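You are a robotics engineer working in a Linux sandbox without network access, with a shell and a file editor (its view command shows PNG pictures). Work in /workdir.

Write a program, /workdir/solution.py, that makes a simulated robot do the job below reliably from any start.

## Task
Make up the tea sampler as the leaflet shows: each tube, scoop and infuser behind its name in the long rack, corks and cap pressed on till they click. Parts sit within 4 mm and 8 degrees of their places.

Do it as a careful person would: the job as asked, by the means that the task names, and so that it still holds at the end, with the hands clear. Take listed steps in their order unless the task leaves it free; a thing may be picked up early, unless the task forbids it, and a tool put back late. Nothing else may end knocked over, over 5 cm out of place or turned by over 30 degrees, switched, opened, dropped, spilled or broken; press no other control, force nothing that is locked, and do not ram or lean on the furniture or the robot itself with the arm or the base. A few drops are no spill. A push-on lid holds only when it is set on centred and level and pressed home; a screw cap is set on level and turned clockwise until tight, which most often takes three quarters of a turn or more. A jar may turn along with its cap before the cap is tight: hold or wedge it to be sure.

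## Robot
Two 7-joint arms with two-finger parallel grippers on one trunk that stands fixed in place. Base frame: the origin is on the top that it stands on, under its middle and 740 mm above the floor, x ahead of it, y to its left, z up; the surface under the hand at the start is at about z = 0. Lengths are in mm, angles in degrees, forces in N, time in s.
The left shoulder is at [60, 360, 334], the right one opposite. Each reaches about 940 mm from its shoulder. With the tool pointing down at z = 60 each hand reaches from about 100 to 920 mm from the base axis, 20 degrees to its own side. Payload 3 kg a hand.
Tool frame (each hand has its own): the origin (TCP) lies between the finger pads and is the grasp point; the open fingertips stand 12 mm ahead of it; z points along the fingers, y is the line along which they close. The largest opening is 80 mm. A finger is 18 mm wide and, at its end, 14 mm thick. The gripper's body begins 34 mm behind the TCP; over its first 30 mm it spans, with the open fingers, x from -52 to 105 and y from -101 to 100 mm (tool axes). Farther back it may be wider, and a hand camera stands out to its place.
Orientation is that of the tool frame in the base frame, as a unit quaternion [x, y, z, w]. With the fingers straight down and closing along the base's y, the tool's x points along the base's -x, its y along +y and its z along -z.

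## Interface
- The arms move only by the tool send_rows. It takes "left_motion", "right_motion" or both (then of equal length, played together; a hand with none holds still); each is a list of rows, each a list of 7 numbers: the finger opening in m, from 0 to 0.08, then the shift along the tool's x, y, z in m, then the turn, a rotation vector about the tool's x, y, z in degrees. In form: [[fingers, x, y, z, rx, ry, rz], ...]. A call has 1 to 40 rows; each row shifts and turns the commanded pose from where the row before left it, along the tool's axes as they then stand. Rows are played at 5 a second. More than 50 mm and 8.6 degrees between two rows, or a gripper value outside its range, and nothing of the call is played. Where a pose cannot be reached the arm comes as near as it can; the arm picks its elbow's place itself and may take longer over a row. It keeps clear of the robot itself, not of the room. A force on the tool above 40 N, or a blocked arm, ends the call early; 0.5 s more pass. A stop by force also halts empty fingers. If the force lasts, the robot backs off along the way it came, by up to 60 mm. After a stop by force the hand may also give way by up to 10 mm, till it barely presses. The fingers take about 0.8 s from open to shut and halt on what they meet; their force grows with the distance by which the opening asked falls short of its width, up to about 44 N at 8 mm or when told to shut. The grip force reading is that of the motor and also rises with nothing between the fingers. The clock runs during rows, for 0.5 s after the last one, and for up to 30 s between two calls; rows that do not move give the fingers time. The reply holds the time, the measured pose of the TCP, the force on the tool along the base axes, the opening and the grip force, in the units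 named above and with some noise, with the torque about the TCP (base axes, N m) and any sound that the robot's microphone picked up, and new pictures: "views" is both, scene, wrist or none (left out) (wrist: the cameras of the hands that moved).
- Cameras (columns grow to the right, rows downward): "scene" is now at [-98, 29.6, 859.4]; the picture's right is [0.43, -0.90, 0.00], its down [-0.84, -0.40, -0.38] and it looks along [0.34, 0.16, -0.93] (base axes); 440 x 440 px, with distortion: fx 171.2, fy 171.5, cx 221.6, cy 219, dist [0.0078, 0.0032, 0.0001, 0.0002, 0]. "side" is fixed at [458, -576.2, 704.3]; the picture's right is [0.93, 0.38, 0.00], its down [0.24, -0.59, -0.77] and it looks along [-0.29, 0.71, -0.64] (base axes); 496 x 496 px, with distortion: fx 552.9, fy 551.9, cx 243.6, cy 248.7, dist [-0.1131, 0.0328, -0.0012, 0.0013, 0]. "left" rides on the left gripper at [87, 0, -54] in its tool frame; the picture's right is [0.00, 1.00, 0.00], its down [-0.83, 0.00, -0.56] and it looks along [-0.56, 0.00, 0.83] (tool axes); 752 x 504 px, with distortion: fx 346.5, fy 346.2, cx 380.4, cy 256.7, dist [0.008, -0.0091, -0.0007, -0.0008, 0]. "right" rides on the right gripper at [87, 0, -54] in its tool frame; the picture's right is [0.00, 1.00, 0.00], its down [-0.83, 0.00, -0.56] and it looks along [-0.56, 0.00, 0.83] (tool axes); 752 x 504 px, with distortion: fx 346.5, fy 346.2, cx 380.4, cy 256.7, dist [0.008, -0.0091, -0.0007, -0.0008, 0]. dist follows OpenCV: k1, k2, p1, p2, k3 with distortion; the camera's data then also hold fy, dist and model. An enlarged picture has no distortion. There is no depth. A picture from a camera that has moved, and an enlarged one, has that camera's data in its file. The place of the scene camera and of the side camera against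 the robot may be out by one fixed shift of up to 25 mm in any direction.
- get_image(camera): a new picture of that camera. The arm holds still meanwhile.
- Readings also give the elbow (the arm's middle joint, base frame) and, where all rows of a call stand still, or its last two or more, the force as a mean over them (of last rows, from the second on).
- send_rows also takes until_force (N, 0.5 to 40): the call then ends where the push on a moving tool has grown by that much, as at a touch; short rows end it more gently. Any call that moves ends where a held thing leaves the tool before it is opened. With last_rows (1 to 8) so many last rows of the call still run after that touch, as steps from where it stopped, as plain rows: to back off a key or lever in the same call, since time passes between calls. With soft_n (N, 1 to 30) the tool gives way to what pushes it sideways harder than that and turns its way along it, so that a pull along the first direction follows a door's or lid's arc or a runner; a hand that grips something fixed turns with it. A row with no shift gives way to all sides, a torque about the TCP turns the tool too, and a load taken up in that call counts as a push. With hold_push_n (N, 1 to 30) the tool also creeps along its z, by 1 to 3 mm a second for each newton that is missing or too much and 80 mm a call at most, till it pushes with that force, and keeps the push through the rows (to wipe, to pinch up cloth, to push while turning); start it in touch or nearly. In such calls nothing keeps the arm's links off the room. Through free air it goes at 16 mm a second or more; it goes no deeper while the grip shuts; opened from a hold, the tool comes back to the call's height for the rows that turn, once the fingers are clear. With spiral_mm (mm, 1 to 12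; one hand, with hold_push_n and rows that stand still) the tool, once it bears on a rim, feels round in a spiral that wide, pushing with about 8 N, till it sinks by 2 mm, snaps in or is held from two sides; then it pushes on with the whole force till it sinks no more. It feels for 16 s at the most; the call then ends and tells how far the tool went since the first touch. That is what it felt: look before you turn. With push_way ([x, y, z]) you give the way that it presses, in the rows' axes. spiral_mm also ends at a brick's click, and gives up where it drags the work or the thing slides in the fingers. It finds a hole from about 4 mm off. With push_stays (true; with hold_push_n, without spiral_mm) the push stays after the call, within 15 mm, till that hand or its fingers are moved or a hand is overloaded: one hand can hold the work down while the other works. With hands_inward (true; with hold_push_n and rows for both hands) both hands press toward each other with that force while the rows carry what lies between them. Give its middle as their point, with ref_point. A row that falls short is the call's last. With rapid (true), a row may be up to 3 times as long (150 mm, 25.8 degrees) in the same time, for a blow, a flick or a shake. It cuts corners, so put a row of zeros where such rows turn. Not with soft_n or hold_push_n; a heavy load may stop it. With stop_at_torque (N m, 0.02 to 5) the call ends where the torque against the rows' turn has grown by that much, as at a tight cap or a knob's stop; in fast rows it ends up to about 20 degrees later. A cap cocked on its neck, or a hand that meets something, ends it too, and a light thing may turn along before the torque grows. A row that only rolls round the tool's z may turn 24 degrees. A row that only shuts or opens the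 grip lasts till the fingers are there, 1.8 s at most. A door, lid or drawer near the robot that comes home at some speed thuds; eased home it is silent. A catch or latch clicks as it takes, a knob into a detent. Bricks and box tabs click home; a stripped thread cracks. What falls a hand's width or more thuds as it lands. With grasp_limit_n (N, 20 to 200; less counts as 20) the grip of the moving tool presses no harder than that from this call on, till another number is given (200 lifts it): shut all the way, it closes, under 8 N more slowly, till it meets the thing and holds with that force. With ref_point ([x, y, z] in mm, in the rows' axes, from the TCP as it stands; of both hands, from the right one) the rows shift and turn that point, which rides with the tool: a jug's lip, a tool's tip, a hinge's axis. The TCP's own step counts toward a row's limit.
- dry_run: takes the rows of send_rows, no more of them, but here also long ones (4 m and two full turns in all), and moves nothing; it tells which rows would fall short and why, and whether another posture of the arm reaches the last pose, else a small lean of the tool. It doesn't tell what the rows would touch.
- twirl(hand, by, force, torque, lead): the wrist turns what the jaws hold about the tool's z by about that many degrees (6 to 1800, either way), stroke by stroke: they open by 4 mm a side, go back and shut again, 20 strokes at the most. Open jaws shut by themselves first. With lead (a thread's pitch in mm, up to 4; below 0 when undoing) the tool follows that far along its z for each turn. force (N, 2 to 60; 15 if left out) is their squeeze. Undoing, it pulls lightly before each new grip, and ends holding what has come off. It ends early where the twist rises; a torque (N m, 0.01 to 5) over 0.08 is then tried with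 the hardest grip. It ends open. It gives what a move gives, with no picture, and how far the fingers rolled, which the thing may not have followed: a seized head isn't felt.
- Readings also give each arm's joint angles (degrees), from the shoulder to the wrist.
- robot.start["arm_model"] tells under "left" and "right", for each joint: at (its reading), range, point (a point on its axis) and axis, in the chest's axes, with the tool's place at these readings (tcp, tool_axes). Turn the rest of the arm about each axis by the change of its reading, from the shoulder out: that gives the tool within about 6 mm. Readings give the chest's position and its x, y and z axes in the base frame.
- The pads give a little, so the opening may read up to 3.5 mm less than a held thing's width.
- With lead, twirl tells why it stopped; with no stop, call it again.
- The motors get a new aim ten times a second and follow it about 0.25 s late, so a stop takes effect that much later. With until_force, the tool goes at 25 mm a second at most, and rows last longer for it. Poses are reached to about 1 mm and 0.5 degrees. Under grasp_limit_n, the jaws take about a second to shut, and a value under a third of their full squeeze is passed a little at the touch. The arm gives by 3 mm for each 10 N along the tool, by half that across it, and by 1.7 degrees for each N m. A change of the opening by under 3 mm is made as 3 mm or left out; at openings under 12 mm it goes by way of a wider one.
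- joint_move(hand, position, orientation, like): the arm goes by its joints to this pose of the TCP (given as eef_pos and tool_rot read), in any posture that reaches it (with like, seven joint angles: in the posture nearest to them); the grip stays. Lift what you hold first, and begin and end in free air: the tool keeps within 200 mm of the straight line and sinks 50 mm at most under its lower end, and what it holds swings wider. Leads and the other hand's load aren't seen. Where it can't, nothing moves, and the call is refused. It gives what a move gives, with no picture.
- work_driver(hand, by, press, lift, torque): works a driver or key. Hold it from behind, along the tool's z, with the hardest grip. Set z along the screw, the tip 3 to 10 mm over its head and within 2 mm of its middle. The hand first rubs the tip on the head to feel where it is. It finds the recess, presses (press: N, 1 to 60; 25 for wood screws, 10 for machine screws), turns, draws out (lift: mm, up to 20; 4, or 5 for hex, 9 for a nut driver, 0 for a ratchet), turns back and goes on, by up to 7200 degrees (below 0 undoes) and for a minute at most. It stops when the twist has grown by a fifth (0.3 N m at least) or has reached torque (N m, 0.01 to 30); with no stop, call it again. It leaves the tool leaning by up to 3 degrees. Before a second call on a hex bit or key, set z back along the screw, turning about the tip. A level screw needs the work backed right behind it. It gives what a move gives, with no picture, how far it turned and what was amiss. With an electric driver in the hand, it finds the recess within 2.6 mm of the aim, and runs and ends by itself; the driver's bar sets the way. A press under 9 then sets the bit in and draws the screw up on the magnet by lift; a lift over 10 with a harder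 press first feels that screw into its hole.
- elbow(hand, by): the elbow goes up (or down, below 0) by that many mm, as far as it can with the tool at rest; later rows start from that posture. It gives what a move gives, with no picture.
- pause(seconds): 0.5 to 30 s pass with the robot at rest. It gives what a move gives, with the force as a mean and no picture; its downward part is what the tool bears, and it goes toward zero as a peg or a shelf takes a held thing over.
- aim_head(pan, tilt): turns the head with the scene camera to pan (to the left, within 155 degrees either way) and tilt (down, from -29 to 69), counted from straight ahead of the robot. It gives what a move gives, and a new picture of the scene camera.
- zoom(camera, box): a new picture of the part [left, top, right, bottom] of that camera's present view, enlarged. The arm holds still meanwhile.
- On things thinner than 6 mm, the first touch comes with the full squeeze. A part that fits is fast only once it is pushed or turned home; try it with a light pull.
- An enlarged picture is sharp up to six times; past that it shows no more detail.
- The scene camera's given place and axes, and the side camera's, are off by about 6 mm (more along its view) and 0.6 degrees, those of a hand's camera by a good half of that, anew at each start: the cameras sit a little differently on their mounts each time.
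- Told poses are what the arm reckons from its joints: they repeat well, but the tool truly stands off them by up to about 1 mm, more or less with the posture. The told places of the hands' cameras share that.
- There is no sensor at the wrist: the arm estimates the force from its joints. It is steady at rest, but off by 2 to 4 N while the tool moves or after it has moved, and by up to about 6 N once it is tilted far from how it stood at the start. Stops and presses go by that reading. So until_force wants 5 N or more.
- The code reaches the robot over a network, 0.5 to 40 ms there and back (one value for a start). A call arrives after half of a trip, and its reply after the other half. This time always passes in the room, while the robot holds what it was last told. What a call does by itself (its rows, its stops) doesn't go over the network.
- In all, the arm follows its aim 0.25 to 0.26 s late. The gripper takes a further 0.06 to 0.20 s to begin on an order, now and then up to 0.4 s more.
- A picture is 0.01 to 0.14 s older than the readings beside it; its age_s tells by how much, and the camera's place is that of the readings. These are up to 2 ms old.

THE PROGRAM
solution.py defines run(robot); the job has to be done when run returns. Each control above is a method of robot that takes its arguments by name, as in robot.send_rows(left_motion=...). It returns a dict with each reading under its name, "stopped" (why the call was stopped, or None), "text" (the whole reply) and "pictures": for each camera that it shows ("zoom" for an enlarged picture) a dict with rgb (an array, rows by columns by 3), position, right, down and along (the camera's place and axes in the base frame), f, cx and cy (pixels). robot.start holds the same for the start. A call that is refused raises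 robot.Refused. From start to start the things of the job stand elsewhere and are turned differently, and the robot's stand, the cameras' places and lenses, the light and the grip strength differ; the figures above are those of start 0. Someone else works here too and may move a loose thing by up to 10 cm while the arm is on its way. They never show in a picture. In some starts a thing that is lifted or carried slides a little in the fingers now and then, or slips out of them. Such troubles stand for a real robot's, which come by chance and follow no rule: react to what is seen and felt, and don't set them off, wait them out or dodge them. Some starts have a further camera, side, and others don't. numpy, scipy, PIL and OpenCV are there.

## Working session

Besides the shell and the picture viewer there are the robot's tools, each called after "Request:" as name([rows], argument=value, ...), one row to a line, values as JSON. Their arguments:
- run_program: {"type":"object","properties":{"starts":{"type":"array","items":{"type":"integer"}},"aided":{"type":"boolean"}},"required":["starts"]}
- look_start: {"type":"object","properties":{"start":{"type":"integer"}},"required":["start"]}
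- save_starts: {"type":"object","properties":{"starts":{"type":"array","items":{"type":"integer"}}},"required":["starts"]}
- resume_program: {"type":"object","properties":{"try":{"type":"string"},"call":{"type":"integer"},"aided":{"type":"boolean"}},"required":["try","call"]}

Start 0 reads:
time_s: 0.0
left_eef_pos: [450.2, 472.6, 315.2]
left_tool_rot: [0.0, 1.0, 0.0, 0.0]
left_ft_force: [0.0, 0.0, 0.0]
left_moment: [0.0, 0.0, 0.0]
left_width: 80.0
left_finger_force: 0.1
left_joint angles: [-18.8, -23.6, 2.6, 145.7, 1.3, 57.9, -17.1]
left_elbow: [13.0, 340.0, 657.1]
right_eef_pos: [544.7, 103.9, 293.1]
right_tool_rot: [0.0, 1.0, 0.0, 0.0]
right_ft_force: [0.0, 0.0, 0.0]
right_moment: [0.0, 0.0, 0.0]
right_width: 80.0
right_finger_force: 0.1
right_joint angles: [39.4, 23.4, 5.1, 92.2, -2.2, 64.4, 45.1]
right_elbow: [210.9, -227.1, 590.9]
chest position: [0.0, 0.0, 334.0]
chest axes: [[1.0, 0.0, 0.0], [0.0, 1.0, 0.0], [0.0, 0.0, 1.0]]
head pan, tilt: [25.5, 67.9]
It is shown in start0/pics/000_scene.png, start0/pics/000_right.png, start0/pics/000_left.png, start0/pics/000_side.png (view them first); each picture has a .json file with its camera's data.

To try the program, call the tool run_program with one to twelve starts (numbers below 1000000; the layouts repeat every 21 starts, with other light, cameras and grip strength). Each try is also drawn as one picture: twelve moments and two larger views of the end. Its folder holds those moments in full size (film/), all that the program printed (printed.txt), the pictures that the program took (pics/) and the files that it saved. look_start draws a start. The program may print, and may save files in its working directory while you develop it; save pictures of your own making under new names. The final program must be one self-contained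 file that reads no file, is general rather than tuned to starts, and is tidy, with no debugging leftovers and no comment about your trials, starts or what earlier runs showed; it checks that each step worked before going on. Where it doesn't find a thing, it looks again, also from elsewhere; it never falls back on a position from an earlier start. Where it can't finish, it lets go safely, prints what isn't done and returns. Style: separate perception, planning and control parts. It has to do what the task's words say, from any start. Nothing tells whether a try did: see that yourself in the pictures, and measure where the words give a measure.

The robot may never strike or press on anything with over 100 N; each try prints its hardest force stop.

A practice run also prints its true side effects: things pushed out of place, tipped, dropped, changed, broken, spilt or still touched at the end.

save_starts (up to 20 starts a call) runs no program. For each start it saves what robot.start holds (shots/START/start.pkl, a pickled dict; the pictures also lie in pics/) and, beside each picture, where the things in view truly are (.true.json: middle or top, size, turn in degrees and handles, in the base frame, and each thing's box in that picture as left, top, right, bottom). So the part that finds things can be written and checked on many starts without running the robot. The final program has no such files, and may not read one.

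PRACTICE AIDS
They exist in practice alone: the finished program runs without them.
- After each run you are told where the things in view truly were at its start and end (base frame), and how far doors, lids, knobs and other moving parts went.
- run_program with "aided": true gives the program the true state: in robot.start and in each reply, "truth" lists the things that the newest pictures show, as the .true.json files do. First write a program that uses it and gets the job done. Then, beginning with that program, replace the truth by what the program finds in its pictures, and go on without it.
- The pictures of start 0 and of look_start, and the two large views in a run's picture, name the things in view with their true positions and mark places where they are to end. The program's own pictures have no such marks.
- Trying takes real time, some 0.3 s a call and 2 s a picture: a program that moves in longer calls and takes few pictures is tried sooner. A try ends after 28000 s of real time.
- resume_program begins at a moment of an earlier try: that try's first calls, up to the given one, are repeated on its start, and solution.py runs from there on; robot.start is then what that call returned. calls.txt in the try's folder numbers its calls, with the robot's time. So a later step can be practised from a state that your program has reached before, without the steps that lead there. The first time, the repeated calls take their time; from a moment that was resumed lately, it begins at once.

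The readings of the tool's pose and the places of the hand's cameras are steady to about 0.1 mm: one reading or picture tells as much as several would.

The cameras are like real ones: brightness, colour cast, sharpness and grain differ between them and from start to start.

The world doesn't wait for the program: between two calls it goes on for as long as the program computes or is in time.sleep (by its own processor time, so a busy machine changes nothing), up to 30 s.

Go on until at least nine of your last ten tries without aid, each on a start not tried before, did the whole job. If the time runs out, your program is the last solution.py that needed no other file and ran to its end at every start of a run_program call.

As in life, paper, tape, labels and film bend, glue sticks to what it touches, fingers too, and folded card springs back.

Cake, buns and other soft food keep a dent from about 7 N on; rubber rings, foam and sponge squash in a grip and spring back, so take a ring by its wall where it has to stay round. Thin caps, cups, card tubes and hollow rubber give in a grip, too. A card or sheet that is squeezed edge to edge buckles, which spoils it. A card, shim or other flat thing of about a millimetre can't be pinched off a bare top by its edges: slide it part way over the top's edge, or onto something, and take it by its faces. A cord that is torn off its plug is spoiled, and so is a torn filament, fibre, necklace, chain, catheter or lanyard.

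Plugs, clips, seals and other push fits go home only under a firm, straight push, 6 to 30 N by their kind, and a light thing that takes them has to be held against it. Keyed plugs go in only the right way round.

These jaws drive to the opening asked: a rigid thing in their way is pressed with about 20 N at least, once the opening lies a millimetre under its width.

```bash
cd /workdir; ls -laR . | head -50; cat start0/pics/*.json; nproc; free -g; python3 -V
```

```text
.:
total 16
drwxr-xr-x  4 agent agent 4096 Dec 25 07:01 .
drwxr-xr-x 22 root  root  4096 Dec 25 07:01 ..
drwxr-xr-x  2 agent agent 4096 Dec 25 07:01 pics
drwxr-xr-x  3 agent agent 4096 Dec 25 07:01 start0

./pics:
total 8
drwxr-xr-x 2 agent agent 4096 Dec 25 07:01 .
drwxr-xr-x 4 agent agent 4096 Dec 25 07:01 ..

./start0:
total 12
drwxr-xr-x 3 agent agent 4096 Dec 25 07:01 .
drwxr-xr-x 4 agent agent 4096 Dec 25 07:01 ..
drwxr-xr-x 2 agent agent 4096 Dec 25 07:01 pics

./start0/pics:
total 1588
drwxr-xr-x 2 agent agent   4096 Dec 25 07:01 .
drwxr-xr-x 3 agent agent   4096 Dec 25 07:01 ..
-rw-r--r-- 1 agent agent    271 Jan  1  1970 000_left.json
-rw-r--r-- 1 agent agent 415717 Jan  1  1970 000_left.png
-rw-r--r-- 1 agent agent    271 Jan  1  1970 000_right.json
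-rw-r--r-- 1 agent agent 462526 Jan  1  1970 000_right.png
-rw-r--r-- 1 agent agent    267 Jan  1  1970 000_scene.json
-rw-r--r-- 1 agent agent 292428 Jan  1  1970 000_scene.png
-rw-r--r-- 1 agent agent    274 Jan  1  1970 000_side.json
-rw-r--r-- 1 agent agent 422237 Jan  1  1970 000_side.png
{"position": [364.2, 471.8, 368.4], "right": [0.0001, 1.0, -0.0024], "down": [0.8263, 0.0012, 0.5633], "along": [0.5633, -0.002, -0.8263], "f": 346.5, "cx": 380.4, "cy": 256.7, "fy": 346.2, "dist": [0.008, -0.0091, -0.0007, -0.0008, 0], "model": "radial", "age_s": 0.025}{"position": [457.3, 104.6, 346.6], "right": [0.0001, 1.0, -0.0014], "down": [0.8261, 0.0008, 0.5636], "along": [0.5636, -0.0013, -0.8261], "f": 346.5, "cx": 380.4, "cy": 256.7, "fy": 346.2, "dist": [0.008, -0.0091, -0.0007, -0.0008, 0], "model": "radial", "age_s": 0.03}{"position": [-98.0, 29.6, 859.4], "right": [0.431, -0.9024, 0.0], "down": [-0.8358, -0.3992, -0.3768], "along": [0.34, 0.1624, -0.9263], "f": 171.2, "cx": 221.6, "cy": 219.0, "fy": 171.5, "dist": [0.0078, 0.0032, 0.0001, 0.0002, 0], "model": "radial", "age_s": 0.04}{"position": [458.0, -576.2, 704.3], "right": [0.9268, 0.3755, 0.0], "down": [0.2405, -0.5935, -0.7681], "along": [-0.2884, 0.7119, -0.6403], "f": 552.9, "cx": 243.6, "cy": 248.7, "fy": 551.9, "dist": [-0.1131, 0.0328, -0.0012, 0.0013, 0], "model": "radial", "age_s": 0.068}2
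               total        used        free      shared  buff/cache   available
Mem:               3           0           3           0           0           3
Swap:              0           0           0
Python 3.13.15
```

View /workdir/start0/pics/000_scene.png

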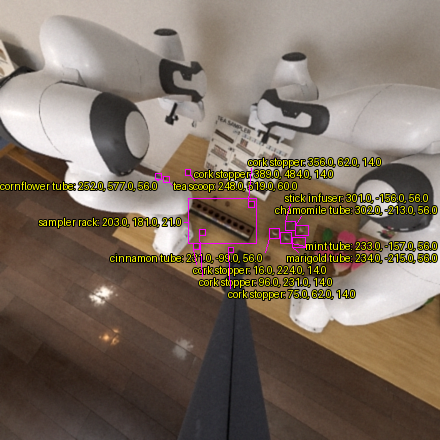

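View /workdir/start0/pics/000_right.png

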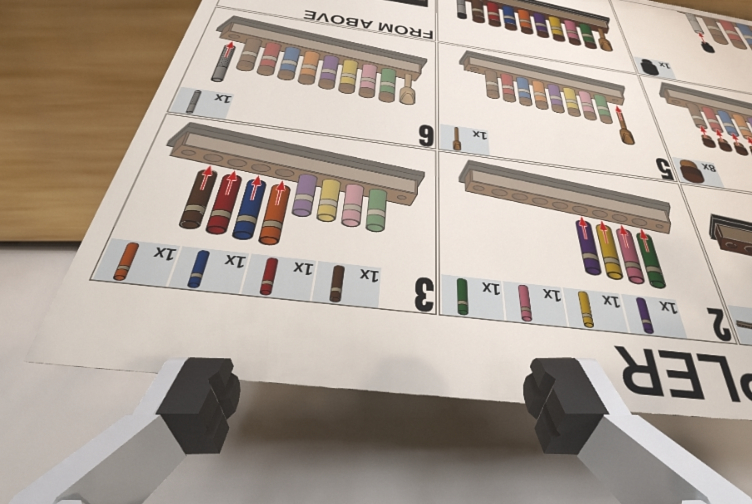

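View /workdir/start0/pics/000_left.png

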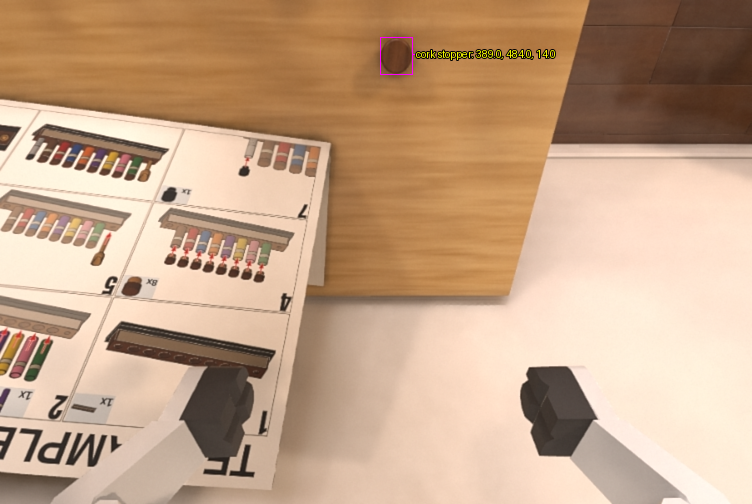

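View /workdir/start0/pics/000_side.png

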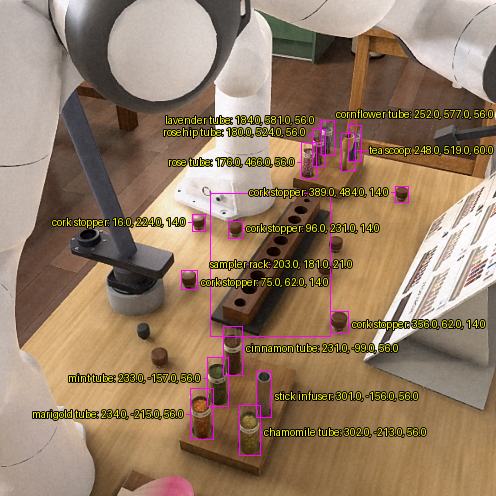

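Request:
save_starts(starts=[0,1,2,3,4,5,6,7,8,9,10,11,12,13,14,15,16,17,18,19])

```text
shots/0: start.pkl, pics/000_scene.true.json, pics/000_right.true.json, pics/000_left.true.json, pics/000_side.true.json
shots/1: start.pkl, pics/000_scene.true.json, pics/000_right.true.json, pics/000_left.true.json, pics/000_side.true.json
shots/2: start.pkl, pics/000_scene.true.json, pics/000_right.true.json, pics/000_left.true.json, pics/000_side.true.json
shots/3: start.pkl, pics/000_scene.true.json, pics/000_right.true.json, pics/000_left.true.json, pics/000_side.true.json
shots/4: start.pkl, pics/000_scene.true.json, pics/000_right.true.json, pics/000_left.true.json, pics/000_side.true.json
shots/5: start.pkl, pics/000_scene.true.json, pics/000_right.true.json, pics/000_left.true.json, pics/000_side.true.json
shots/6: start.pkl, pics/000_scene.true.json, pics/000_right.true.json, pics/000_left.true.json, pics/000_side.true.json
shots/7: start.pkl, pics/000_scene.true.json, pics/000_right.true.json, pics/000_left.true.json, pics/000_side.true.json
shots/8: start.pkl, pics/000_scene.true.json, pics/000_right.true.json, pics/000_left.true.json, pics/000_side.true.json
shots/9: start.pkl, pics/000_scene.true.json, pics/000_right.true.json, pics/000_left.true.json, pics/000_side.true.json
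shots/10: start.pkl, pics/000_scene.true.json, pics/000_right.true.json, pics/000_left.true.json, pics/000_side.true.json
shots/11: start.pkl, pics/000_scene.true.json, pics/000_right.true.json, pics/000_left.true.json, pics/000_side.true.json
shots/12: start.pkl, pics/000_scene.true.json, pics/000_right.true.json, pics/000_left.true.json, pics/000_side.true.json
shots/13: start.pkl, pics/000_scene.true.json, pics/000_right.true.json, pics/000_left.true.json, pics/000_side.true.json
shots/14: start.pkl, pics/000_scene.true.json, pics/000_right.true.json, pics/000_left.true.json, pics/000_side.true.json
shots/15: start.pkl, pics/000_scene.true.json, pics/000_right.true.json, pics/000_left.true.json, pics/000_side.true.json
shots/16: start.pkl, pics/000_scene.true.json, pics/000_right.true.json, pics/000_left.true.json, pics/000_side.true.json
shots/17: start.pkl, pics/000_scene.true.json, pics/000_right.true.json, pics/000_left.true.json, pics/000_side.true.json
shots/18: start.pkl, pics/000_scene.true.json, pics/000_right.true.json, pics/000_left.true.json, pics/000_side.true.json
shots/19: start.pkl, pics/000_scene.true.json, pics/000_right.true.json, pics/000_left.true.json, pics/000_side.true.json
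```

```bash
cd /workdir; ls -R shots | head -40; cat shots/0/pics/*side*.true.json 2>/dev/null || find shots/0; python3 -c "import cv2,scipy,numpy;print(cv2.__version__,scipy.__version__,numpy.__version__)"; pip list 2>/dev/null
```

```text
shots:
0
1
10
11
12
13
14
15
16
17
18
19
2
3
4
5
6
7
8
9

shots/0:
pics
start.pkl

shots/0/pics:
000_left.json
000_left.png
000_left.true.json
000_right.json
000_right.png
000_right.true.json
000_scene.json
000_scene.png
000_scene.true.json
000_side.json
000_side.png
000_side.true.json

{"time_s": 0.0, "things": [{"name": "sampler rack", "centre": [203.0, 181.0, 21.0], "size": [376.0, 90.0, 42.0], "yaw": -93.0, "tilt": 0, "foot_top_z": [0.0, 42.0], "box": [210, 193, 330, 336]}, {"name": "mint tube", "centre": [233.0, -157.0, 56.0], "size": [27.0, 27.0, 100.0], "yaw": -113.0, "tilt": 0, "foot_top_z": [6.0, 106.0], "box": [207, 357, 228, 406]}, {"name": "rose tube", "centre": [176.0, 466.0, 56.0], "size": [27.0, 27.0, 100.0], "yaw": -82.0, "tilt": 0, "foot_top_z": [6.0, 106.0], "box": [301, 142, 316, 178]}, {"name": "chamomile tube", "centre": [302.0, -213.0, 56.0], "size": [27.0, 27.0, 100.0], "yaw": -89.0, "tilt": 0, "foot_top_z": [6.0, 106.0], "box": [239, 405, 260, 455]}, {"name": "lavender tube", "centre": [184.0, 581.0, 56.0], "size": [27.0, 27.0, 100.0], "yaw": -108.0, "tilt": 0, "foot_top_z": [6.0, 106.0], "box": [321, 120, 334, 155]}, {"name": "marigold tube", "centre": [234.0, -215.0, 56.0], "size": [27.0, 27.0, 100.0], "yaw": -65.0, "tilt": 0, "foot_top_z": [6.0, 106.0], "box": [190, 388, 213, 439]}, {"name": "cornflower tube", "centre": [252.0, 577.0, 56.0], "size": [27.0, 27.0, 100.0], "yaw": -84.0, "tilt": 0, "foot_top_z": [6.0, 106.0], "box": [348, 125, 361, 161]}, {"name": "rosehip tube", "centre": [180.0, 524.0, 56.0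], "size": [27.0, 27.0, 100.0], "yaw": -97.0, "tilt": 0, "foot_top_z": [6.0, 106.0], "box": [312, 129, 325, 166]}, {"name": "cinnamon tube", "centre": [231.0, -99.0, 56.0], "size": [27.0, 27.0, 100.0], "yaw": -104.0, "tilt": 0, "foot_top_z": [6.0, 106.0], "box": [223, 326, 242, 375]}, {"name": "tea scoop", "centre": [248.0, 519.0, 60.0], "size": [27.0, 27.0, 108.0], "yaw": -94.0, "tilt": 0, "foot_top_z": [6.0, 114.0], "box": [341, 133, 355, 171]}, {"name": "stick infuser", "centre": [301.0, -156.0, 56.0], "size": [19.0, 18.0, 100.0], "yaw": -88.0, "tilt": 0, "foot_top_z": [6.0, 106.0], "box": [256, 371, 271, 417]}, {"name": "cork stopper", "centre": [16.0, 224.0, 14.0], "size": [27.0, 27.0, 27.0], "yaw": 165.0, "tilt": 0, "foot_top_z": [0.0, 27.0], "box": [192, 214, 205, 231]}, {"name": "cork stopper", "centre": [389.0, 484.0, 14.0], "size": [27.0, 27.0, 27.0], "yaw": -12.0, "tilt": 0, "foot_top_z": [0.0, 27.0], "box": [395, 186, 408, 202]}, {"name": "cork stopper", "centre": [356.0, 62.0, 14.0], "size": [27.0, 27.0, 27.0], "yaw": 12.0, "tilt": 0, "foot_top_z": [0.0, 27.0], "box": [330, 311, 348, 332]}, {"name": "cork stopper", "centre": [96.0, 231.0, 14.0], "size": [27.0, 27.0, 27.0], "yaw": 128.0, "tilt": 0, "foot_top_z": [0.0, 27.0], "box": [228, 221, 242, 238]}, {"name": "cork stopper", "centre": [75.0, 62.0, 14.0], "size": [27.0, 27.0, 27.0], "yaw": -3.0, "tilt": 0, "foot_top_z": [0.0, 27.0], "box": [181, 270, 197, 289]}]}4.12.0 1.16.1 2.3.5
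```

```bash
cd /workdir; cat > /tmp/a.py <<'E'
import pickle, json, glob, numpy as np
d=pickle.load(open('shots/0/start.pkl','rb'))
def show(d,p=''):
    for k,v in d.items():
        if isinstance(v,dict): print(p+k); show(v,p+'  ')
        elif isinstance(v,np.ndarray) and v.size>20: print(p+k, v.shape, v.dtype)
        else: print(p+k, v)
show(d)
for s in range(20):
    d=pickle.load(open(f'shots/{s}/start.pkl','rb'))
    T={}
    for f in glob.glob(f'shots/{s}/pics/*.true.json'):
        for t in json.load(open(f))['things']:
            T[(t['name'],tuple(t['centre']))]=t
    print('---',s,d['left_eef_pos'],d['right_eef_pos'],d['pictures']['scene']['position'], d['pictures']['scene']['f'], d['pictures']['left']['f'])
    print('; '.join(f"{k[0].split()[0] if 'infuser' not in k[0] else k[0]} {int(k[1][0])},{int(k[1][1])}"+(f" yaw{t['yaw']}" if 'rack' in k[0] else '') for k,t in sorted(T.items())))
E
python3 /tmp/a.py
```

```text
stopped None
text time_s: 0.0
left_eef_pos: [450.2, 472.6, 315.2]
left_tool_rot: [0.0, 1.0, 0.0, 0.0]
left_ft_force: [0.0, 0.0, 0.0]
left_moment: [0.0, 0.0, 0.0]
left_width: 80.0
left_finger_force: 0.1
left_joint angles: [-18.8, -23.6, 2.6, 145.7, 1.3, 57.9, -17.1]
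left_elbow: [13.0, 340.0, 657.1]
right_eef_pos: [544.7, 103.9, 293.1]
right_tool_rot: [0.0, 1.0, 0.0, 0.0]
right_ft_force: [0.0, 0.0, 0.0]
right_moment: [0.0, 0.0, 0.0]
right_width: 80.0
right_finger_force: 0.1
right_joint angles: [39.4, 23.4, 5.1, 92.2, -2.2, 64.4, 45.1]
right_elbow: [210.9, -227.1, 590.9]
chest position: [0.0, 0.0, 334.0]
chest axes: [[1.0, 0.0, 0.0], [0.0, 1.0, 0.0], [0.0, 0.0, 1.0]]
head pan, tilt: [25.5, 67.9]
time_s 0.0
left_eef_pos [450.2, 472.6, 315.2]
left_tool_rot [0.0, 1.0, 0.0, 0.0]
left_ft_force [0.0, 0.0, 0.0]
left_moment [0.0, 0.0, 0.0]
left_width 80.0
left_finger_force 0.1
left_joint angles [-18.8, -23.6, 2.6, 145.7, 1.3, 57.9, -17.1]
left_elbow [13.0, 340.0, 657.1]
right_eef_pos [544.7, 103.9, 293.1]
right_tool_rot [0.0, 1.0, 0.0, 0.0]
right_ft_force [0.0, 0.0, 0.0]
right_moment [0.0, 0.0, 0.0]
right_width 80.0
right_finger_force 0.1
right_joint angles [39.4, 23.4, 5.1, 92.2, -2.2, 64.4, 45.1]
right_elbow [210.9, -227.1, 590.9]
chest position [0.0, 0.0, 334.0]
chest axes [[1.0, 0.0, 0.0], [0.0, 1.0, 0.0], [0.0, 0.0, 1.0]]
head pan, tilt [25.5, 67.9]
pictures
  scene
    position [-98.   29.6 859.4]
    right [ 0.431  -0.9024  0.    ]
    down [-0.8358 -0.3992 -0.3768]
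    along [ 0.34    0.1624 -0.9263]
    f 171.2
    cx 221.6
    cy 219.0
    fy 171.5
    dist [0.0078 0.0032 0.0001 0.0002 0.    ]
    model radial
    age_s 0.04
    rgb (440, 440, 3) uint8
  right
    position [457.3 104.6 346.6]
    right [ 1.0e-04  1.0e+00 -1.4e-03]
    down [8.261e-01 8.000e-04 5.636e-01]
    along [ 0.5636 -0.0013 -0.8261]
    f 346.5
    cx 380.4
    cy 256.7
    fy 346.2
    dist [ 0.008  -0.0091 -0.0007 -0.0008  0.    ]
    model radial
    age_s 0.03
    rgb (504, 752, 3) uint8
  left
    position [364.2 471.8 368.4]
    right [ 1.0e-04  1.0e+00 -2.4e-03]
    down [0.8263 0.0012 0.5633]
    along [ 0.5633 -0.002  -0.8263]
    f 346.5
    cx 380.4
    cy 256.7
    fy 346.2
    dist [ 0.008  -0.0091 -0.0007 -0.0008  0.    ]
    model radial
    age_s 0.025
    rgb (504, 752, 3) uint8
  side
    position [ 458.  -576.2  704.3]
    right [0.9268 0.3755 0.    ]
    down [ 0.2405 -0.5935 -0.7681]
    along [-0.2884  0.7119 -0.6403]
    f 552.9
    cx 243.6
    cy 248.7
    fy 551.9
    dist [-0.1131  0.0328 -0.0012  0.0013  0.    ]
    model radial
    age_s 0.068
    rgb (496, 496, 3) uint8
arm_model
  left
    at [-18.85, -23.62, 2.63, 145.73, 1.27, 57.9, -17.08]
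    range [[-164.0, 164.0], [-99.0, 99.0], [-164.0, 164.0], [6.0, 174.0], [-164.0, 164.0], [-33.0, 179.0], [-209.0, 119.0]]
    point [[60.0, 360.0, 0.0], [60.0, 360.0, 0.0], [-59.8, 319.1, 289.6], [12.9, 339.9, 322.6], [366.1, 446.7, 188.2], [366.1, 446.7, 188.2], [450.2, 472.6, 81.2]]
    axis [[0.0, 0.0, -1.0], [-0.323, 0.9464, 0.0], [0.3792, 0.1294, -0.9162], [-0.283, 0.959, 0.0184], [-0.8094, -0.249, 0.5318], [-0.2943, 0.9557, -0.0005], [0.0003, 0.0006, 1.0]]
    slides [False, False, False, False, False, False, False]
    tcp [450.2, 472.5, -18.8]
    tool_axes [[-1.0, -0.0007, 0.0003], [-0.0007, 1.0, -0.0006], [-0.0003, -0.0006, -1.0]]
  right
    at [39.44, 23.42, 5.1, 92.22, -2.24, 64.43, 45.06]
    range [[-164.0, 164.0], [-99.0, 99.0], [-164.0, 164.0], [6.0, 174.0], [-164.0, 164.0], [-33.0, 179.0], [-209.0, 119.0]]
    point [[60.0, -360.0, 0.0], [60.0, -360.0, 0.0], [157.0, -280.2, 290.0], [210.6, -226.6, 257.3], [482.6, 41.6, 166.1], [482.6, 41.6, 166.1], [544.8, 103.9, 59.1]]
    axis [[0.0, 0.0, 1.0], [-0.6352, 0.7723, 0.0], [0.307, 0.2525, 0.9176], [-0.6957, 0.7175, 0.0353], [0.637, 0.6389, -0.4312], [-0.7081, 0.7061, 0.0], [0.0002, 0.0003, -1.0]]
    slides [False, False, False, False, False, False, False]
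    tcp [544.8, 104.0, -40.9]
    tool_axes [[-1.0, -0.0004, -0.0002], [-0.0004, 1.0, 0.0003], [0.0002, 0.0003, -1.0]]
--- 0 [450.2, 472.6, 315.2] [544.7, 103.9, 293.1] [-98.   29.6 859.4] 171.2 346.5
chamomile 302,-213; cinnamon 231,-99; cork 16,224; cork 75,62; cork 96,231; cork 356,62; cork 389,484; cornflower 252,577; lavender 184,581; marigold 234,-215; mint 233,-157; rose 176,466; rosehip 180,524; sampler 203,181 yaw-93.0; stick infuser 301,-156; tea 248,519
--- 1 [511.7, 286.4, 324.2] [622.8, -197.7, 322.9] [-8.880e+01  8.000e-01  8.613e+02] 195.4 346.5
chamomile 392,-382; cinnamon 302,-283; cork 80,136; cork 146,147; cork 227,302; cork 394,151; cork 467,384; cornflower 397,367; lavender 330,379; marigold 326,-397; mint 314,-340; rose 309,265; rosehip 320,322; sampler 266,0 yaw-90.0; stick infuser 380,-326; tea 387,310
--- 2 [330.0, 443.3, 317.6] [529.3, 29.2, 337.0] [-87.1  22.8 865. ] 182.9 346.5
chamomile 332,-193; cinnamon 280,-69; cork 153,448; cork 173,193; cork 177,88; cork 399,270; cork 418,187; cornflower 411,597; lavender 343,602; marigold 265,-184; mint 273,-127; rose 334,486; rosehip 338,544; sampler 308,224 yaw-87.0; stick infuser 340,-136; tea 406,539
--- 3 [354.3, 538.9, 323.1] [606.4, 60.0, 333.0] [-98.9  47.1 865.7] 169.2 346.5
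chamomile 348,-72; cinnamon 280,44; cork 88,79; cork 380,111; cork 417,521; cork 421,190; cork 529,556; cornflower 210,713; lavender 143,701; marigold 280,-72; mint 280,-14; rose 164,587; rosehip 154,644; sampler 260,320 yaw-90.0; stick infuser 348,-14; tea 221,656
--- 4 [333.1, 475.8, 276.5] [537.0, 69.0, 272.0] [-91.8  33.4 864.7] 174.8 346.5
chamomile 338,-114; cinnamon 264,-2; cork 88,223; cork 169,93; cork 375,159; cork 402,17; cork 404,277; cornflower 311,645; lavender 248,618; marigold 270,-118; mint 267,-60; rose 294,512; rosehip 271,565; sampler 277,242 yaw-86.0; stick infuser 335,-56; tea 334,592
--- 5 [444.3, 503.8, 337.7] [675.6, -6.2, 282.3] [-83.9  15.2 866. ] 227.3 346.5
chamomile 409,-279; cinnamon 333,-168; cork 91,73; cork 348,52; cork 353,160; cork 422,312; cork 425,186; cornflower 356,464; lavender 289,477; marigold 341,-284; mint 337,-226; rose 267,363; rosehip 278,420; sampler 247,76 yaw-87.0; stick infuser 405,-221; tea 345,407
--- 6 [520.8, 307.8, 274.1] [694.5, -360.1, 274.0] [-84.7   4.9 864.4] 214.3 346.5
chamomile 337,-352; cinnamon 275,-233; cork 138,92; cork 141,256; cork 150,-29; cork 357,97; cork 386,-65; cornflower 390,399; lavender 323,389; marigold 269,-349; mint 272,-291; rose 341,274; rosehip 332,331; sampler 266,19 yaw-88.0; stick infuser 340,-294; tea 399,342
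--- 7 [485.2, 220.6, 337.1] [606.4, -273.8, 258.0] [-80.5   4.7 867.7] 172.9 346.5
chamomile 322,-413; cinnamon 272,-288; cork 85,-125; cork 331,-35; cork 352,147; cork 419,-261; cork 455,-86; cornflower 337,334; lavender 271,349; marigold 254,-403; mint 263,-346; rose 246,235; rosehip 258,292; sampler 228,-20 yaw-83.0; stick infuser 330,-356; tea 325,278
--- 8 [564.0, 401.9, 286.4] [547.2, -178.4, 248.5] [-87.6   2.1 862.1] 204.0 346.5
chamomile 323,-372; cinnamon 257,-254; cork 133,-106; cork 162,55; cork 208,256; cork 369,61; cork 404,152; cornflower 330,438; lavender 262,436; marigold 255,-370; mint 256,-312; rose 264,320; rosehip 263,378; sampler 259,20 yaw88.0; stick infuser 324,-314; tea 331,380
--- 9 [436.5, 501.2, 323.7] [477.8, 85.6, 249.6] [-97.1  33.6 861.3] 201.7 346.5
chamomile 336,-150; cinnamon 260,-40; cork 45,78; cork 147,164; cork 149,228; cork 416,436; cork 422,240; cornflower 218,634; lavender 150,632; marigold 268,-155; mint 264,-98; rose 153,516; rosehip 152,574; sampler 269,232 yaw-88.0; stick infuser 332,-93; tea 220,576
--- 10 [644.9, 187.0, 300.9] [516.7, -256.6, 315.0] [-91.   -2.9 859.7] 213.8 346.5
chamomile 379,-433; cinnamon 316,-314; cork 99,-54; cork 107,-122; cork 126,181; cork 144,236; cork 489,-274; cornflower 317,359; lavender 249,357; marigold 311,-430; mint 314,-372; rose 252,241; rosehip 251,299; sampler 288,-20 yaw-80.0; stick infuser 382,-375; tea 319,301
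--- 11 [432.5, 514.0, 258.9] [563.4, 113.4, 276.8] [-91.6  49.8 872.2] 210.4 346.5
chamomile 361,-52; cinnamon 295,65; cork 356,532; cork 361,300; cork 433,401; cork 444,491; cork 492,10; cornflower 313,724; lavender 245,726; marigold 293,-51; mint 294,7; rose 241,610; rosehip 243,668; sampler 246,319 yaw-93.0; stick infuser 362,6; tea 311,666
--- 12 [359.6, 493.8, 310.5] [556.2, 87.2, 341.4] [-93.2  13.3 859.1] 213.2 346.5
chamomile 366,-260; cinnamon 274,-163; cork 88,84; cork 114,23; cork 358,141; cork 390,298; cork 402,-46; cornflower 413,496; lavender 352,526; marigold 300,-276; mint 287,-219; rose 300,423; rosehip 326,475; sampler 267,103 yaw-89.0; stick infuser 353,-204; tea 387,444
--- 13 [460.9, 488.7, 333.8] [664.9, -29.4, 314.7] [-90.4  14.6 861.2] 179.3 346.5
chamomile 374,-251; cinnamon 283,-152; cork 97,225; cork 121,41; cork 172,454; cork 454,55; cork 454,309; cornflower 340,534; lavender 274,516; marigold 308,-265; mint 296,-209; rose 306,404; rosehip 290,460; sampler 276,120 yaw-81.0; stick infuser 362,-194; tea 355,478
--- 14 [524.0, 324.0, 322.0] [646.4, -205.1, 298.5] [-86.4  -2.4 863. ] 178.4 346.5
chamomile 303,-395; cinnamon 235,-279; cork 147,30; cork 395,462; cork 398,-222; cork 421,99; cork 455,341; cornflower 321,399; lavender 254,411; marigold 235,-395; mint 235,-337; rose 233,297; rosehip 244,354; sampler 298,27 yaw-100.0; stick infuser 303,-337; tea 311,342
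--- 15 [351.8, 527.7, 316.0] [581.4, 91.7, 315.1] [-89.4  30.4 865.5] 181.2 346.5
chamomile 343,-170; cinnamon 328,-37; cork 119,185; cork 182,511; cork 386,93; cork 402,292; cork 431,224; cornflower 395,613; lavender 327,605; marigold 281,-143; mint 304,-90; rose 341,490; rosehip 334,548; sampler 288,229 yaw-94.0; stick infuser 367,-117; tea 402,556
--- 16 [366.4, 420.6, 249.2] [557.7, 47.0, 309.7] [-91.3  32.  864.6] 220.4 346.5
chamomile 342,-153; cinnamon 276,-36; cork 123,168; cork 358,567; cork 391,313; cork 396,114; cork 453,381; cornflower 272,577; lavender 206,594; marigold 274,-152; mint 275,-94; rose 178,481; rosehip 192,537; sampler 260,220 yaw-90.0; stick infuser 343,-96; tea 258,521
--- 17 [507.3, 440.4, 277.8] [684.0, -63.4, 248.8] [-8.470e+01 -5.000e-01  8.642e+02] 203.3 346.5
chamomile 333,-358; cinnamon 273,-238; cork 141,212; cork 163,65; cork 351,190; cork 394,-4; cork 451,-143; cornflower 417,413; lavender 349,419; marigold 266,-354; mint 269,-296; rose 338,304; rosehip 343,362; sampler 253,34 yaw-91.0; stick infuser 337,-300; tea 411,355
--- 18 [459.6, 517.2, 356.3] [554.9, 73.5, 302.6] [-98.   28.6 859.2] 227.3 346.5
chamomile 334,-153; cinnamon 266,-37; cork 167,236; cork 183,57; cork 441,380; cork 460,184; cork 461,299; cornflower 279,619; lavender 213,638; marigold 266,-153; mint 266,-95; rose 182,526; rosehip 197,582; sampler 306,212 yaw-101.0; stick infuser 334,-95; tea 263,563
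--- 19 [571.3, 316.2, 320.7] [632.9, -146.2, 341.2] [-85.5  -2.2 863.6] 210.1 346.5
chamomile 381,-423; cinnamon 278,-336; cork 45,80; cork 207,356; cork 209,262; cork 396,13; cork 448,-222; cornflower 392,347; lavender 325,363; marigold 317,-445; mint 298,-391; rose 298,250; rosehip 312,306; sampler 261,-32 yaw82.0; stick infuser 362,-368; tea 378,290
```

```bash
cd /workdir; mkdir -p v; cat > /tmp/a.py <<'E'
import pickle, cv2, numpy as np
for grp in range(5):
    ims=[]
    for s in range(grp*4,grp*4+4):
        d=pickle.load(open(f'shots/{s}/start.pkl','rb'))
        im=d['pictures']['side']['rgb'][:,:,::-1]
        im=cv2.resize(im,(800,800),interpolation=cv2.INTER_CUBIC)
        cv2.putText(im,str(s),(10,30),0,1,(0,255,0),2)
        ims.append(im)
    cv2.imwrite(f'v/side{grp}.png',np.vstack([np.hstack(ims[:2]),np.hstack(ims[2:])]))
E
python3 /tmp/a.py
```

```text
(no output)
```

View /workdir/v/side0.png

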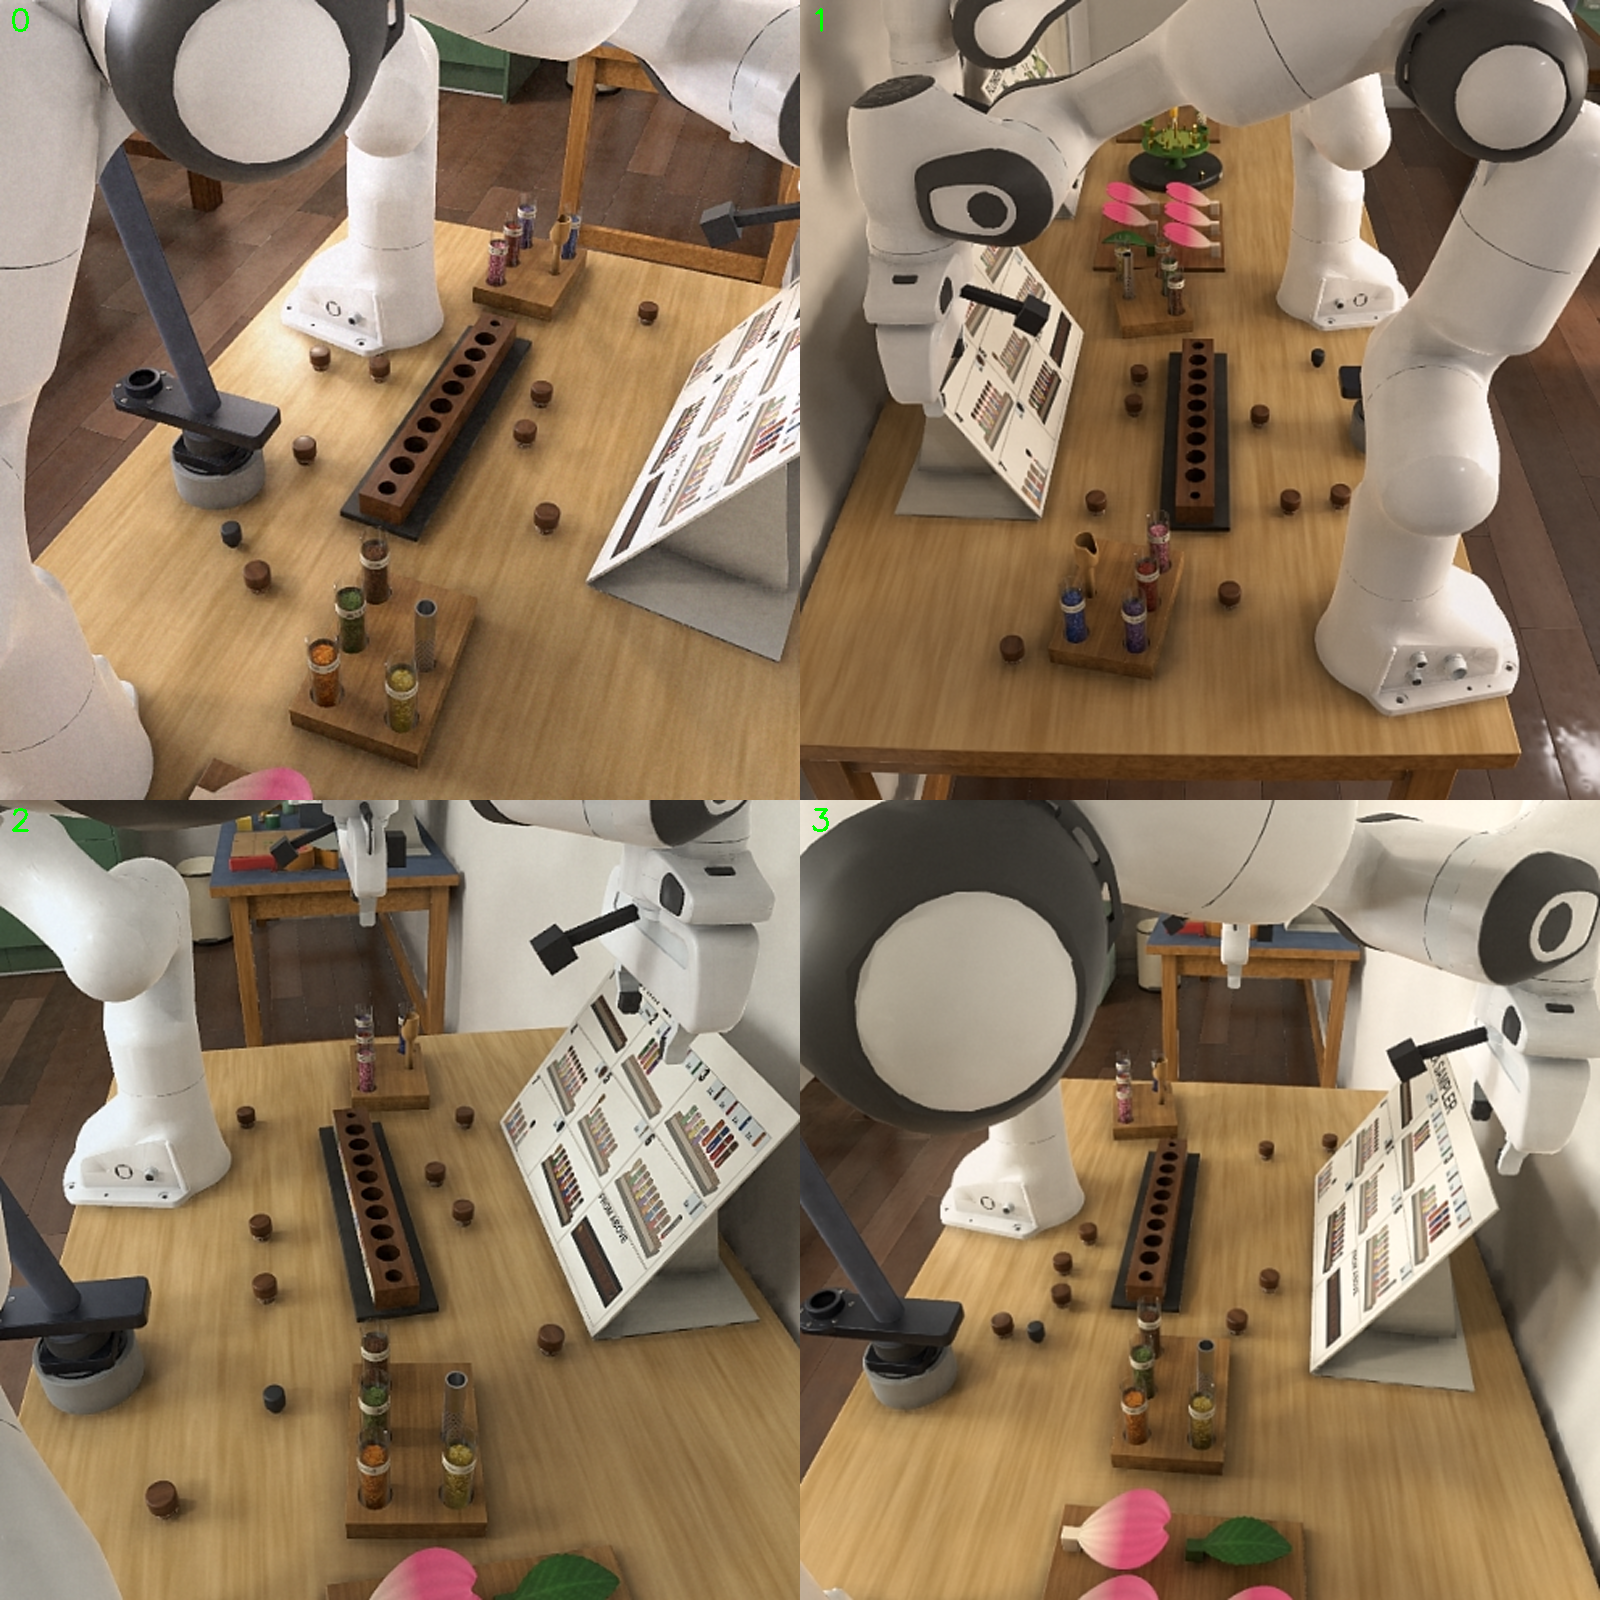

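View /workdir/v/side2.png

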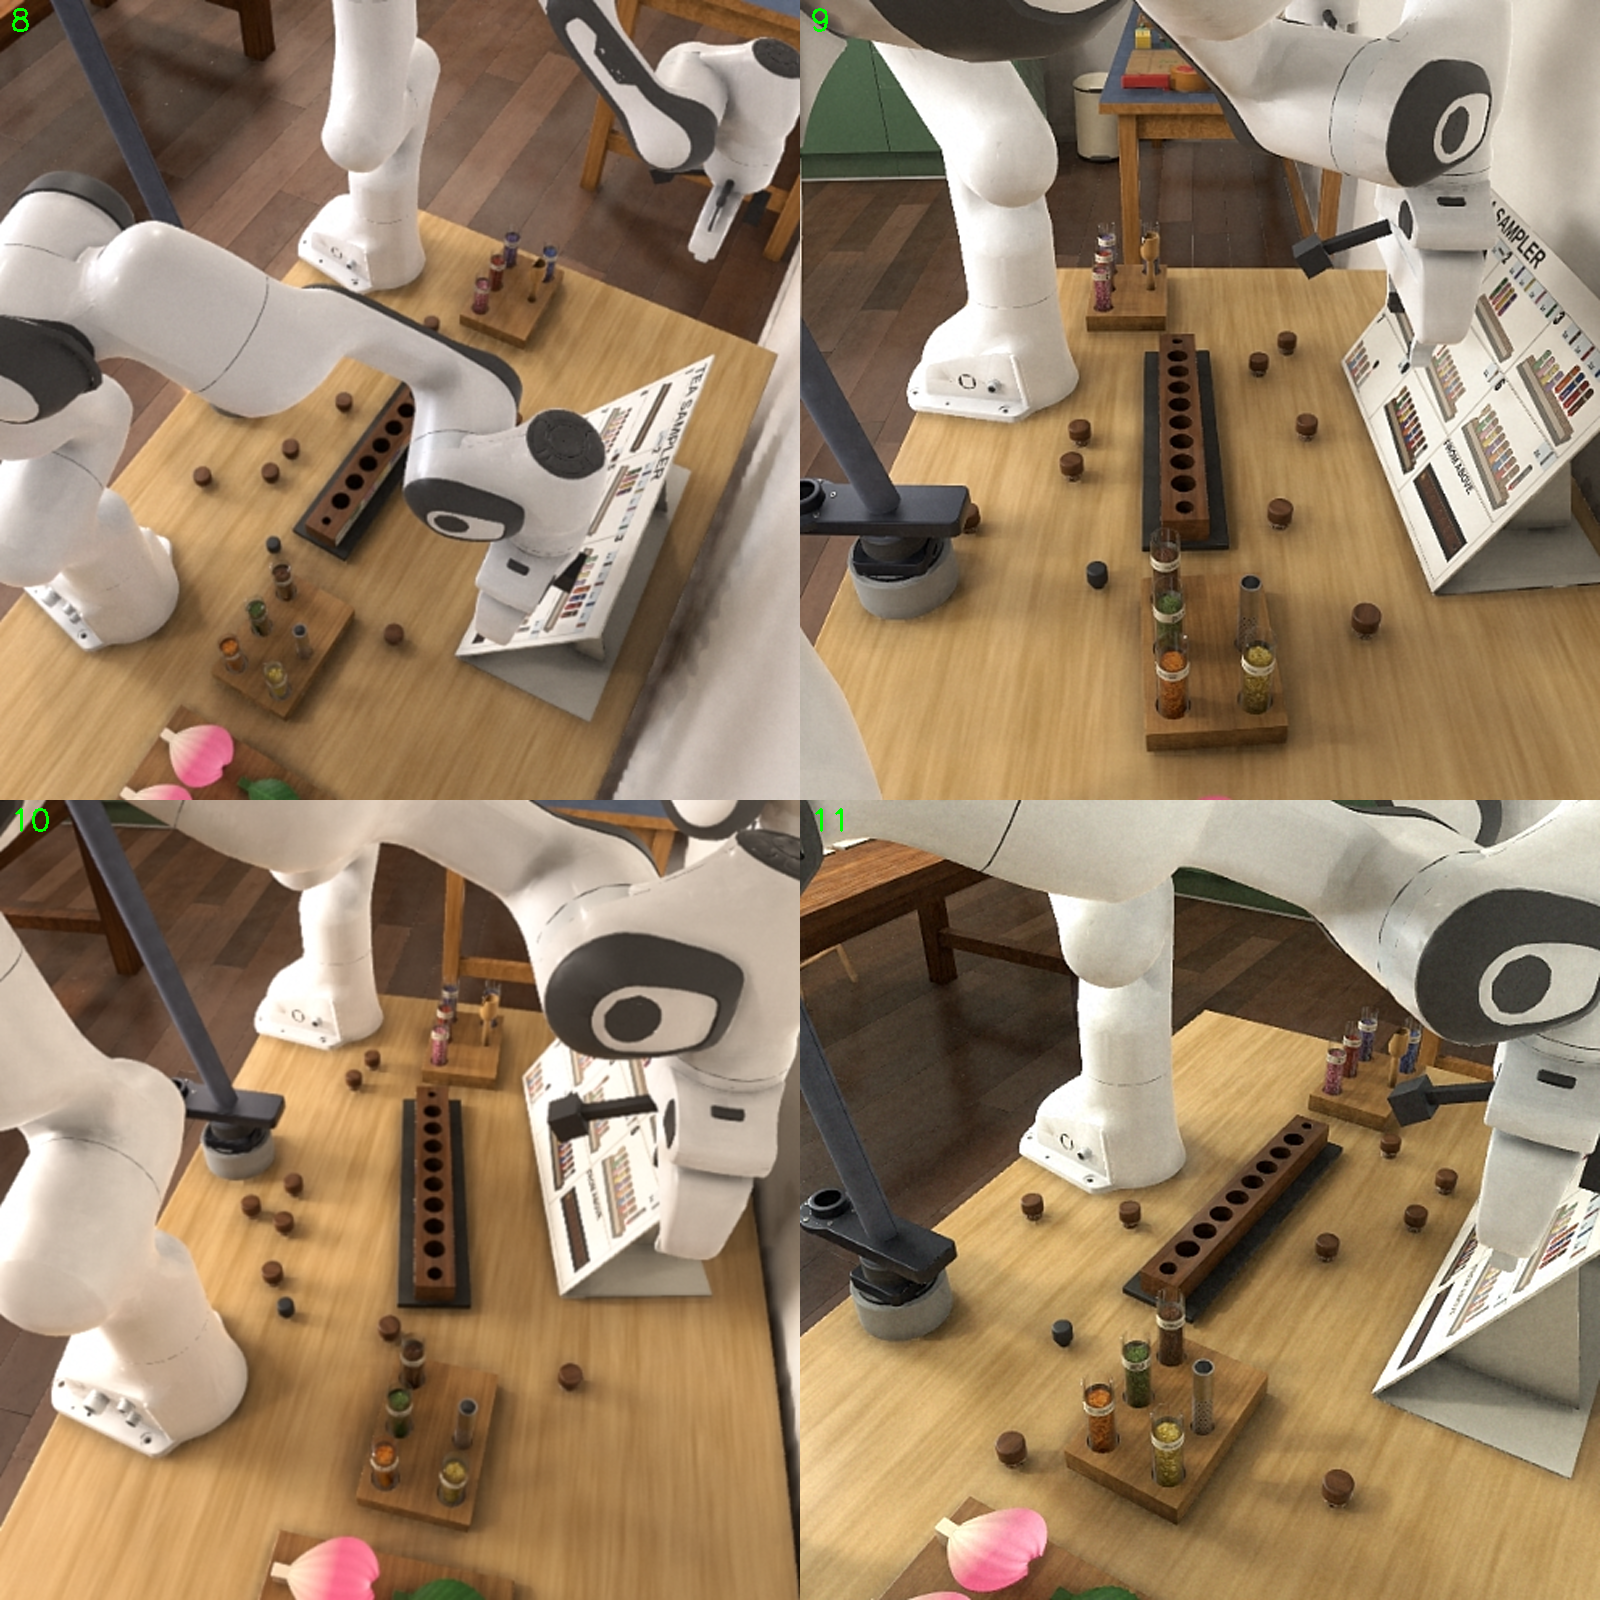

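Request:
look_start(start=20)

```text
time_s: 0.0
left_eef_pos: [448.5, 335.1, 308.9]
left_tool_rot: [0.0, 1.0, 0.0, 0.0]
left_ft_force: [0.0, 0.0, 0.0]
left_moment: [0.0, 0.0, 0.0]
left_width: 80.0
left_finger_force: 0.1
left_joint angles: [2.8, -26.4, 0.8, 149.1, 0.4, 57.3, 3.3]
left_elbow: [-7.0, 362.0, 654.0]
right_eef_pos: [603.6, -212.8, 311.8]
right_tool_rot: [0.0, 1.0, 0.0, 0.0]
right_ft_force: [0.0, 0.0, 0.0]
right_moment: [0.0, 0.0, 0.0]
right_width: 80.0
right_finger_force: 0.1
right_joint angles: [10.0, 3.7, 5.2, 117.0, -0.4, 59.2, 15.4]
right_elbow: [160.0, -335.0, 644.2]
chest position: [0.1, -0.1, 334.0]
chest axes: [[1.0, 0.0, 0.0], [0.0, 1.0, 0.0], [0.0, 0.0, 1.0]]
head pan, tilt: [1.5, 68.8]
pictures: runs/002_start20/pics/000_scene.png, runs/002_start20/pics/000_right.png, runs/002_start20/pics/000_left.png, runs/002_start20/pics/000_side.png
```

```bash
cd /workdir; mkdir -p dev; cat > dev/base.py <<'E'
import numpy as np, cv2, pickle, time
from scipy.spatial.transform import Rotation as Rot

DOWN = np.diag([-1.0, 1.0, -1.0])
def tool_rot(yaw=0.0, pitch=0.0):
    """yaw about base z; pitch about the tool's y (positive: fingers point toward the camera's side)"""
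    return Rot.from_euler('z', yaw, degrees=True).as_matrix() @ DOWN @ Rot.from_euler('y', pitch, degrees=True).as_matrix()

class Arm:
    def __init__(s, robot, hand):
        s.robot, s.hand = robot, hand
        s.sync(robot.start); s.w = s.r[hand+'_width']/1000
    def sync(s, r):
        s.r = r
        s.p = np.array(r[s.hand+'_eef_pos'], float); s.R = Rot.from_quat(r[s.hand+'_tool_rot']).as_matrix()
    def rows(s, p, R=None, w=None, step=45, turn=8):
        R = s.R if R is None else R
        p = np.array(p, float)
        if w is not None: s.w = min(w/1000, .08)
        rv = Rot.from_matrix(s.R.T @ R).as_rotvec()
        n = int(max(1, np.ceil(np.linalg.norm(p-s.p)/step), np.ceil(np.degrees(np.linalg.norm(rv))/turn)))
        out = []; dR = Rot.from_rotvec(rv/n).as_matrix(); d = (p-s.p)/n; C = s.R
        for i in range(n):
            out.append([s.w, *(C.T @ d/1000), *np.degrees(rv/n)]); C = C @ dR
        s.p, s.R = p, R
        return [[float(x) for x in r] for r in out]
    def send(s, rows, **k):
        for i in range(0, len(rows), 40):
            s.r = s.robot.send_rows(**{s.hand+'_motion': rows[i:i+40]}, **k)
            if s.r['stopped']: break
        return s.r
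    def go(s, p, R=None, w=None, step=45, **k):
        r = s.send(s.rows(p, R, w, step), **k)
        e = np.linalg.norm(np.array(r[s.hand+'_eef_pos'])-s.p)
        print(s.hand, 'go', np.round(s.p,1), 'got', r[s.hand+'_eef_pos'], 'F', r[s.hand+'_ft_force'], 'w', r[s.hand+'_width'], r[s.hand+'_finger_force'], 'q', r[s.hand+'_joint angles'], r['stopped'], 't', r['time_s'])
        if r['stopped'] or e > 4: print(r['text']); s.sync(r)
        return r
E
cat dev/base.py > solution.py; cat >> solution.py <<'E'
def run(robot):
    L, R = Arm(robot,'left'), Arm(robot,'right')
    print(robot.start.get('truth'))
    r=R.go([350,-330,330]); print(r['text']); print(r.keys())
    L.go([330,560,330])
    r=robot.get_image(camera='scene')
    r=robot.zoom(camera='scene', box=[170,80,310,220]); print(r['text']); print({k:v for k,v in r['pictures']['zoom'].items() if k!='rgb'}, r['pictures']['zoom']['rgb'].shape)
    r=robot.zoom(camera='scene', box=[180,180,280,260]); print({k:v for k,v in r['pictures']['zoom'].items() if k!='rgb'}, r['pictures']['zoom']['rgb'].shape)
    r=robot.zoom(camera='scene', box=[120,120,340,340]); print({k:v for k,v in r['pictures']['zoom'].items() if k!='rgb'}, r['pictures']['zoom']['rgb'].shape)
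    r=robot.aim_head(pan=25,tilt=45); print(r['text'])
    r=robot.zoom(camera='scene', box=[180,160,280,260]); print({k:v for k,v in r['pictures']['zoom'].items() if k!='rgb'}, r['pictures']['zoom']['rgb'].shape)
    r=R.go([330,200,250], views='wrist')
    r=robot.zoom(camera='right', box=[200,0,550,230]); print({k:v for k,v in r['pictures']['zoom'].items() if k!='rgb'}, r['pictures']['zoom']['rgb'].shape)
    r=R.go([180,150,150], views='wrist')
    r=R.go([180,150,200])
    r=R.go([270,-160,170], views='wrist')
    r=L.go([250,520,180], views='wrist')
E
```

```text
(no output)
```

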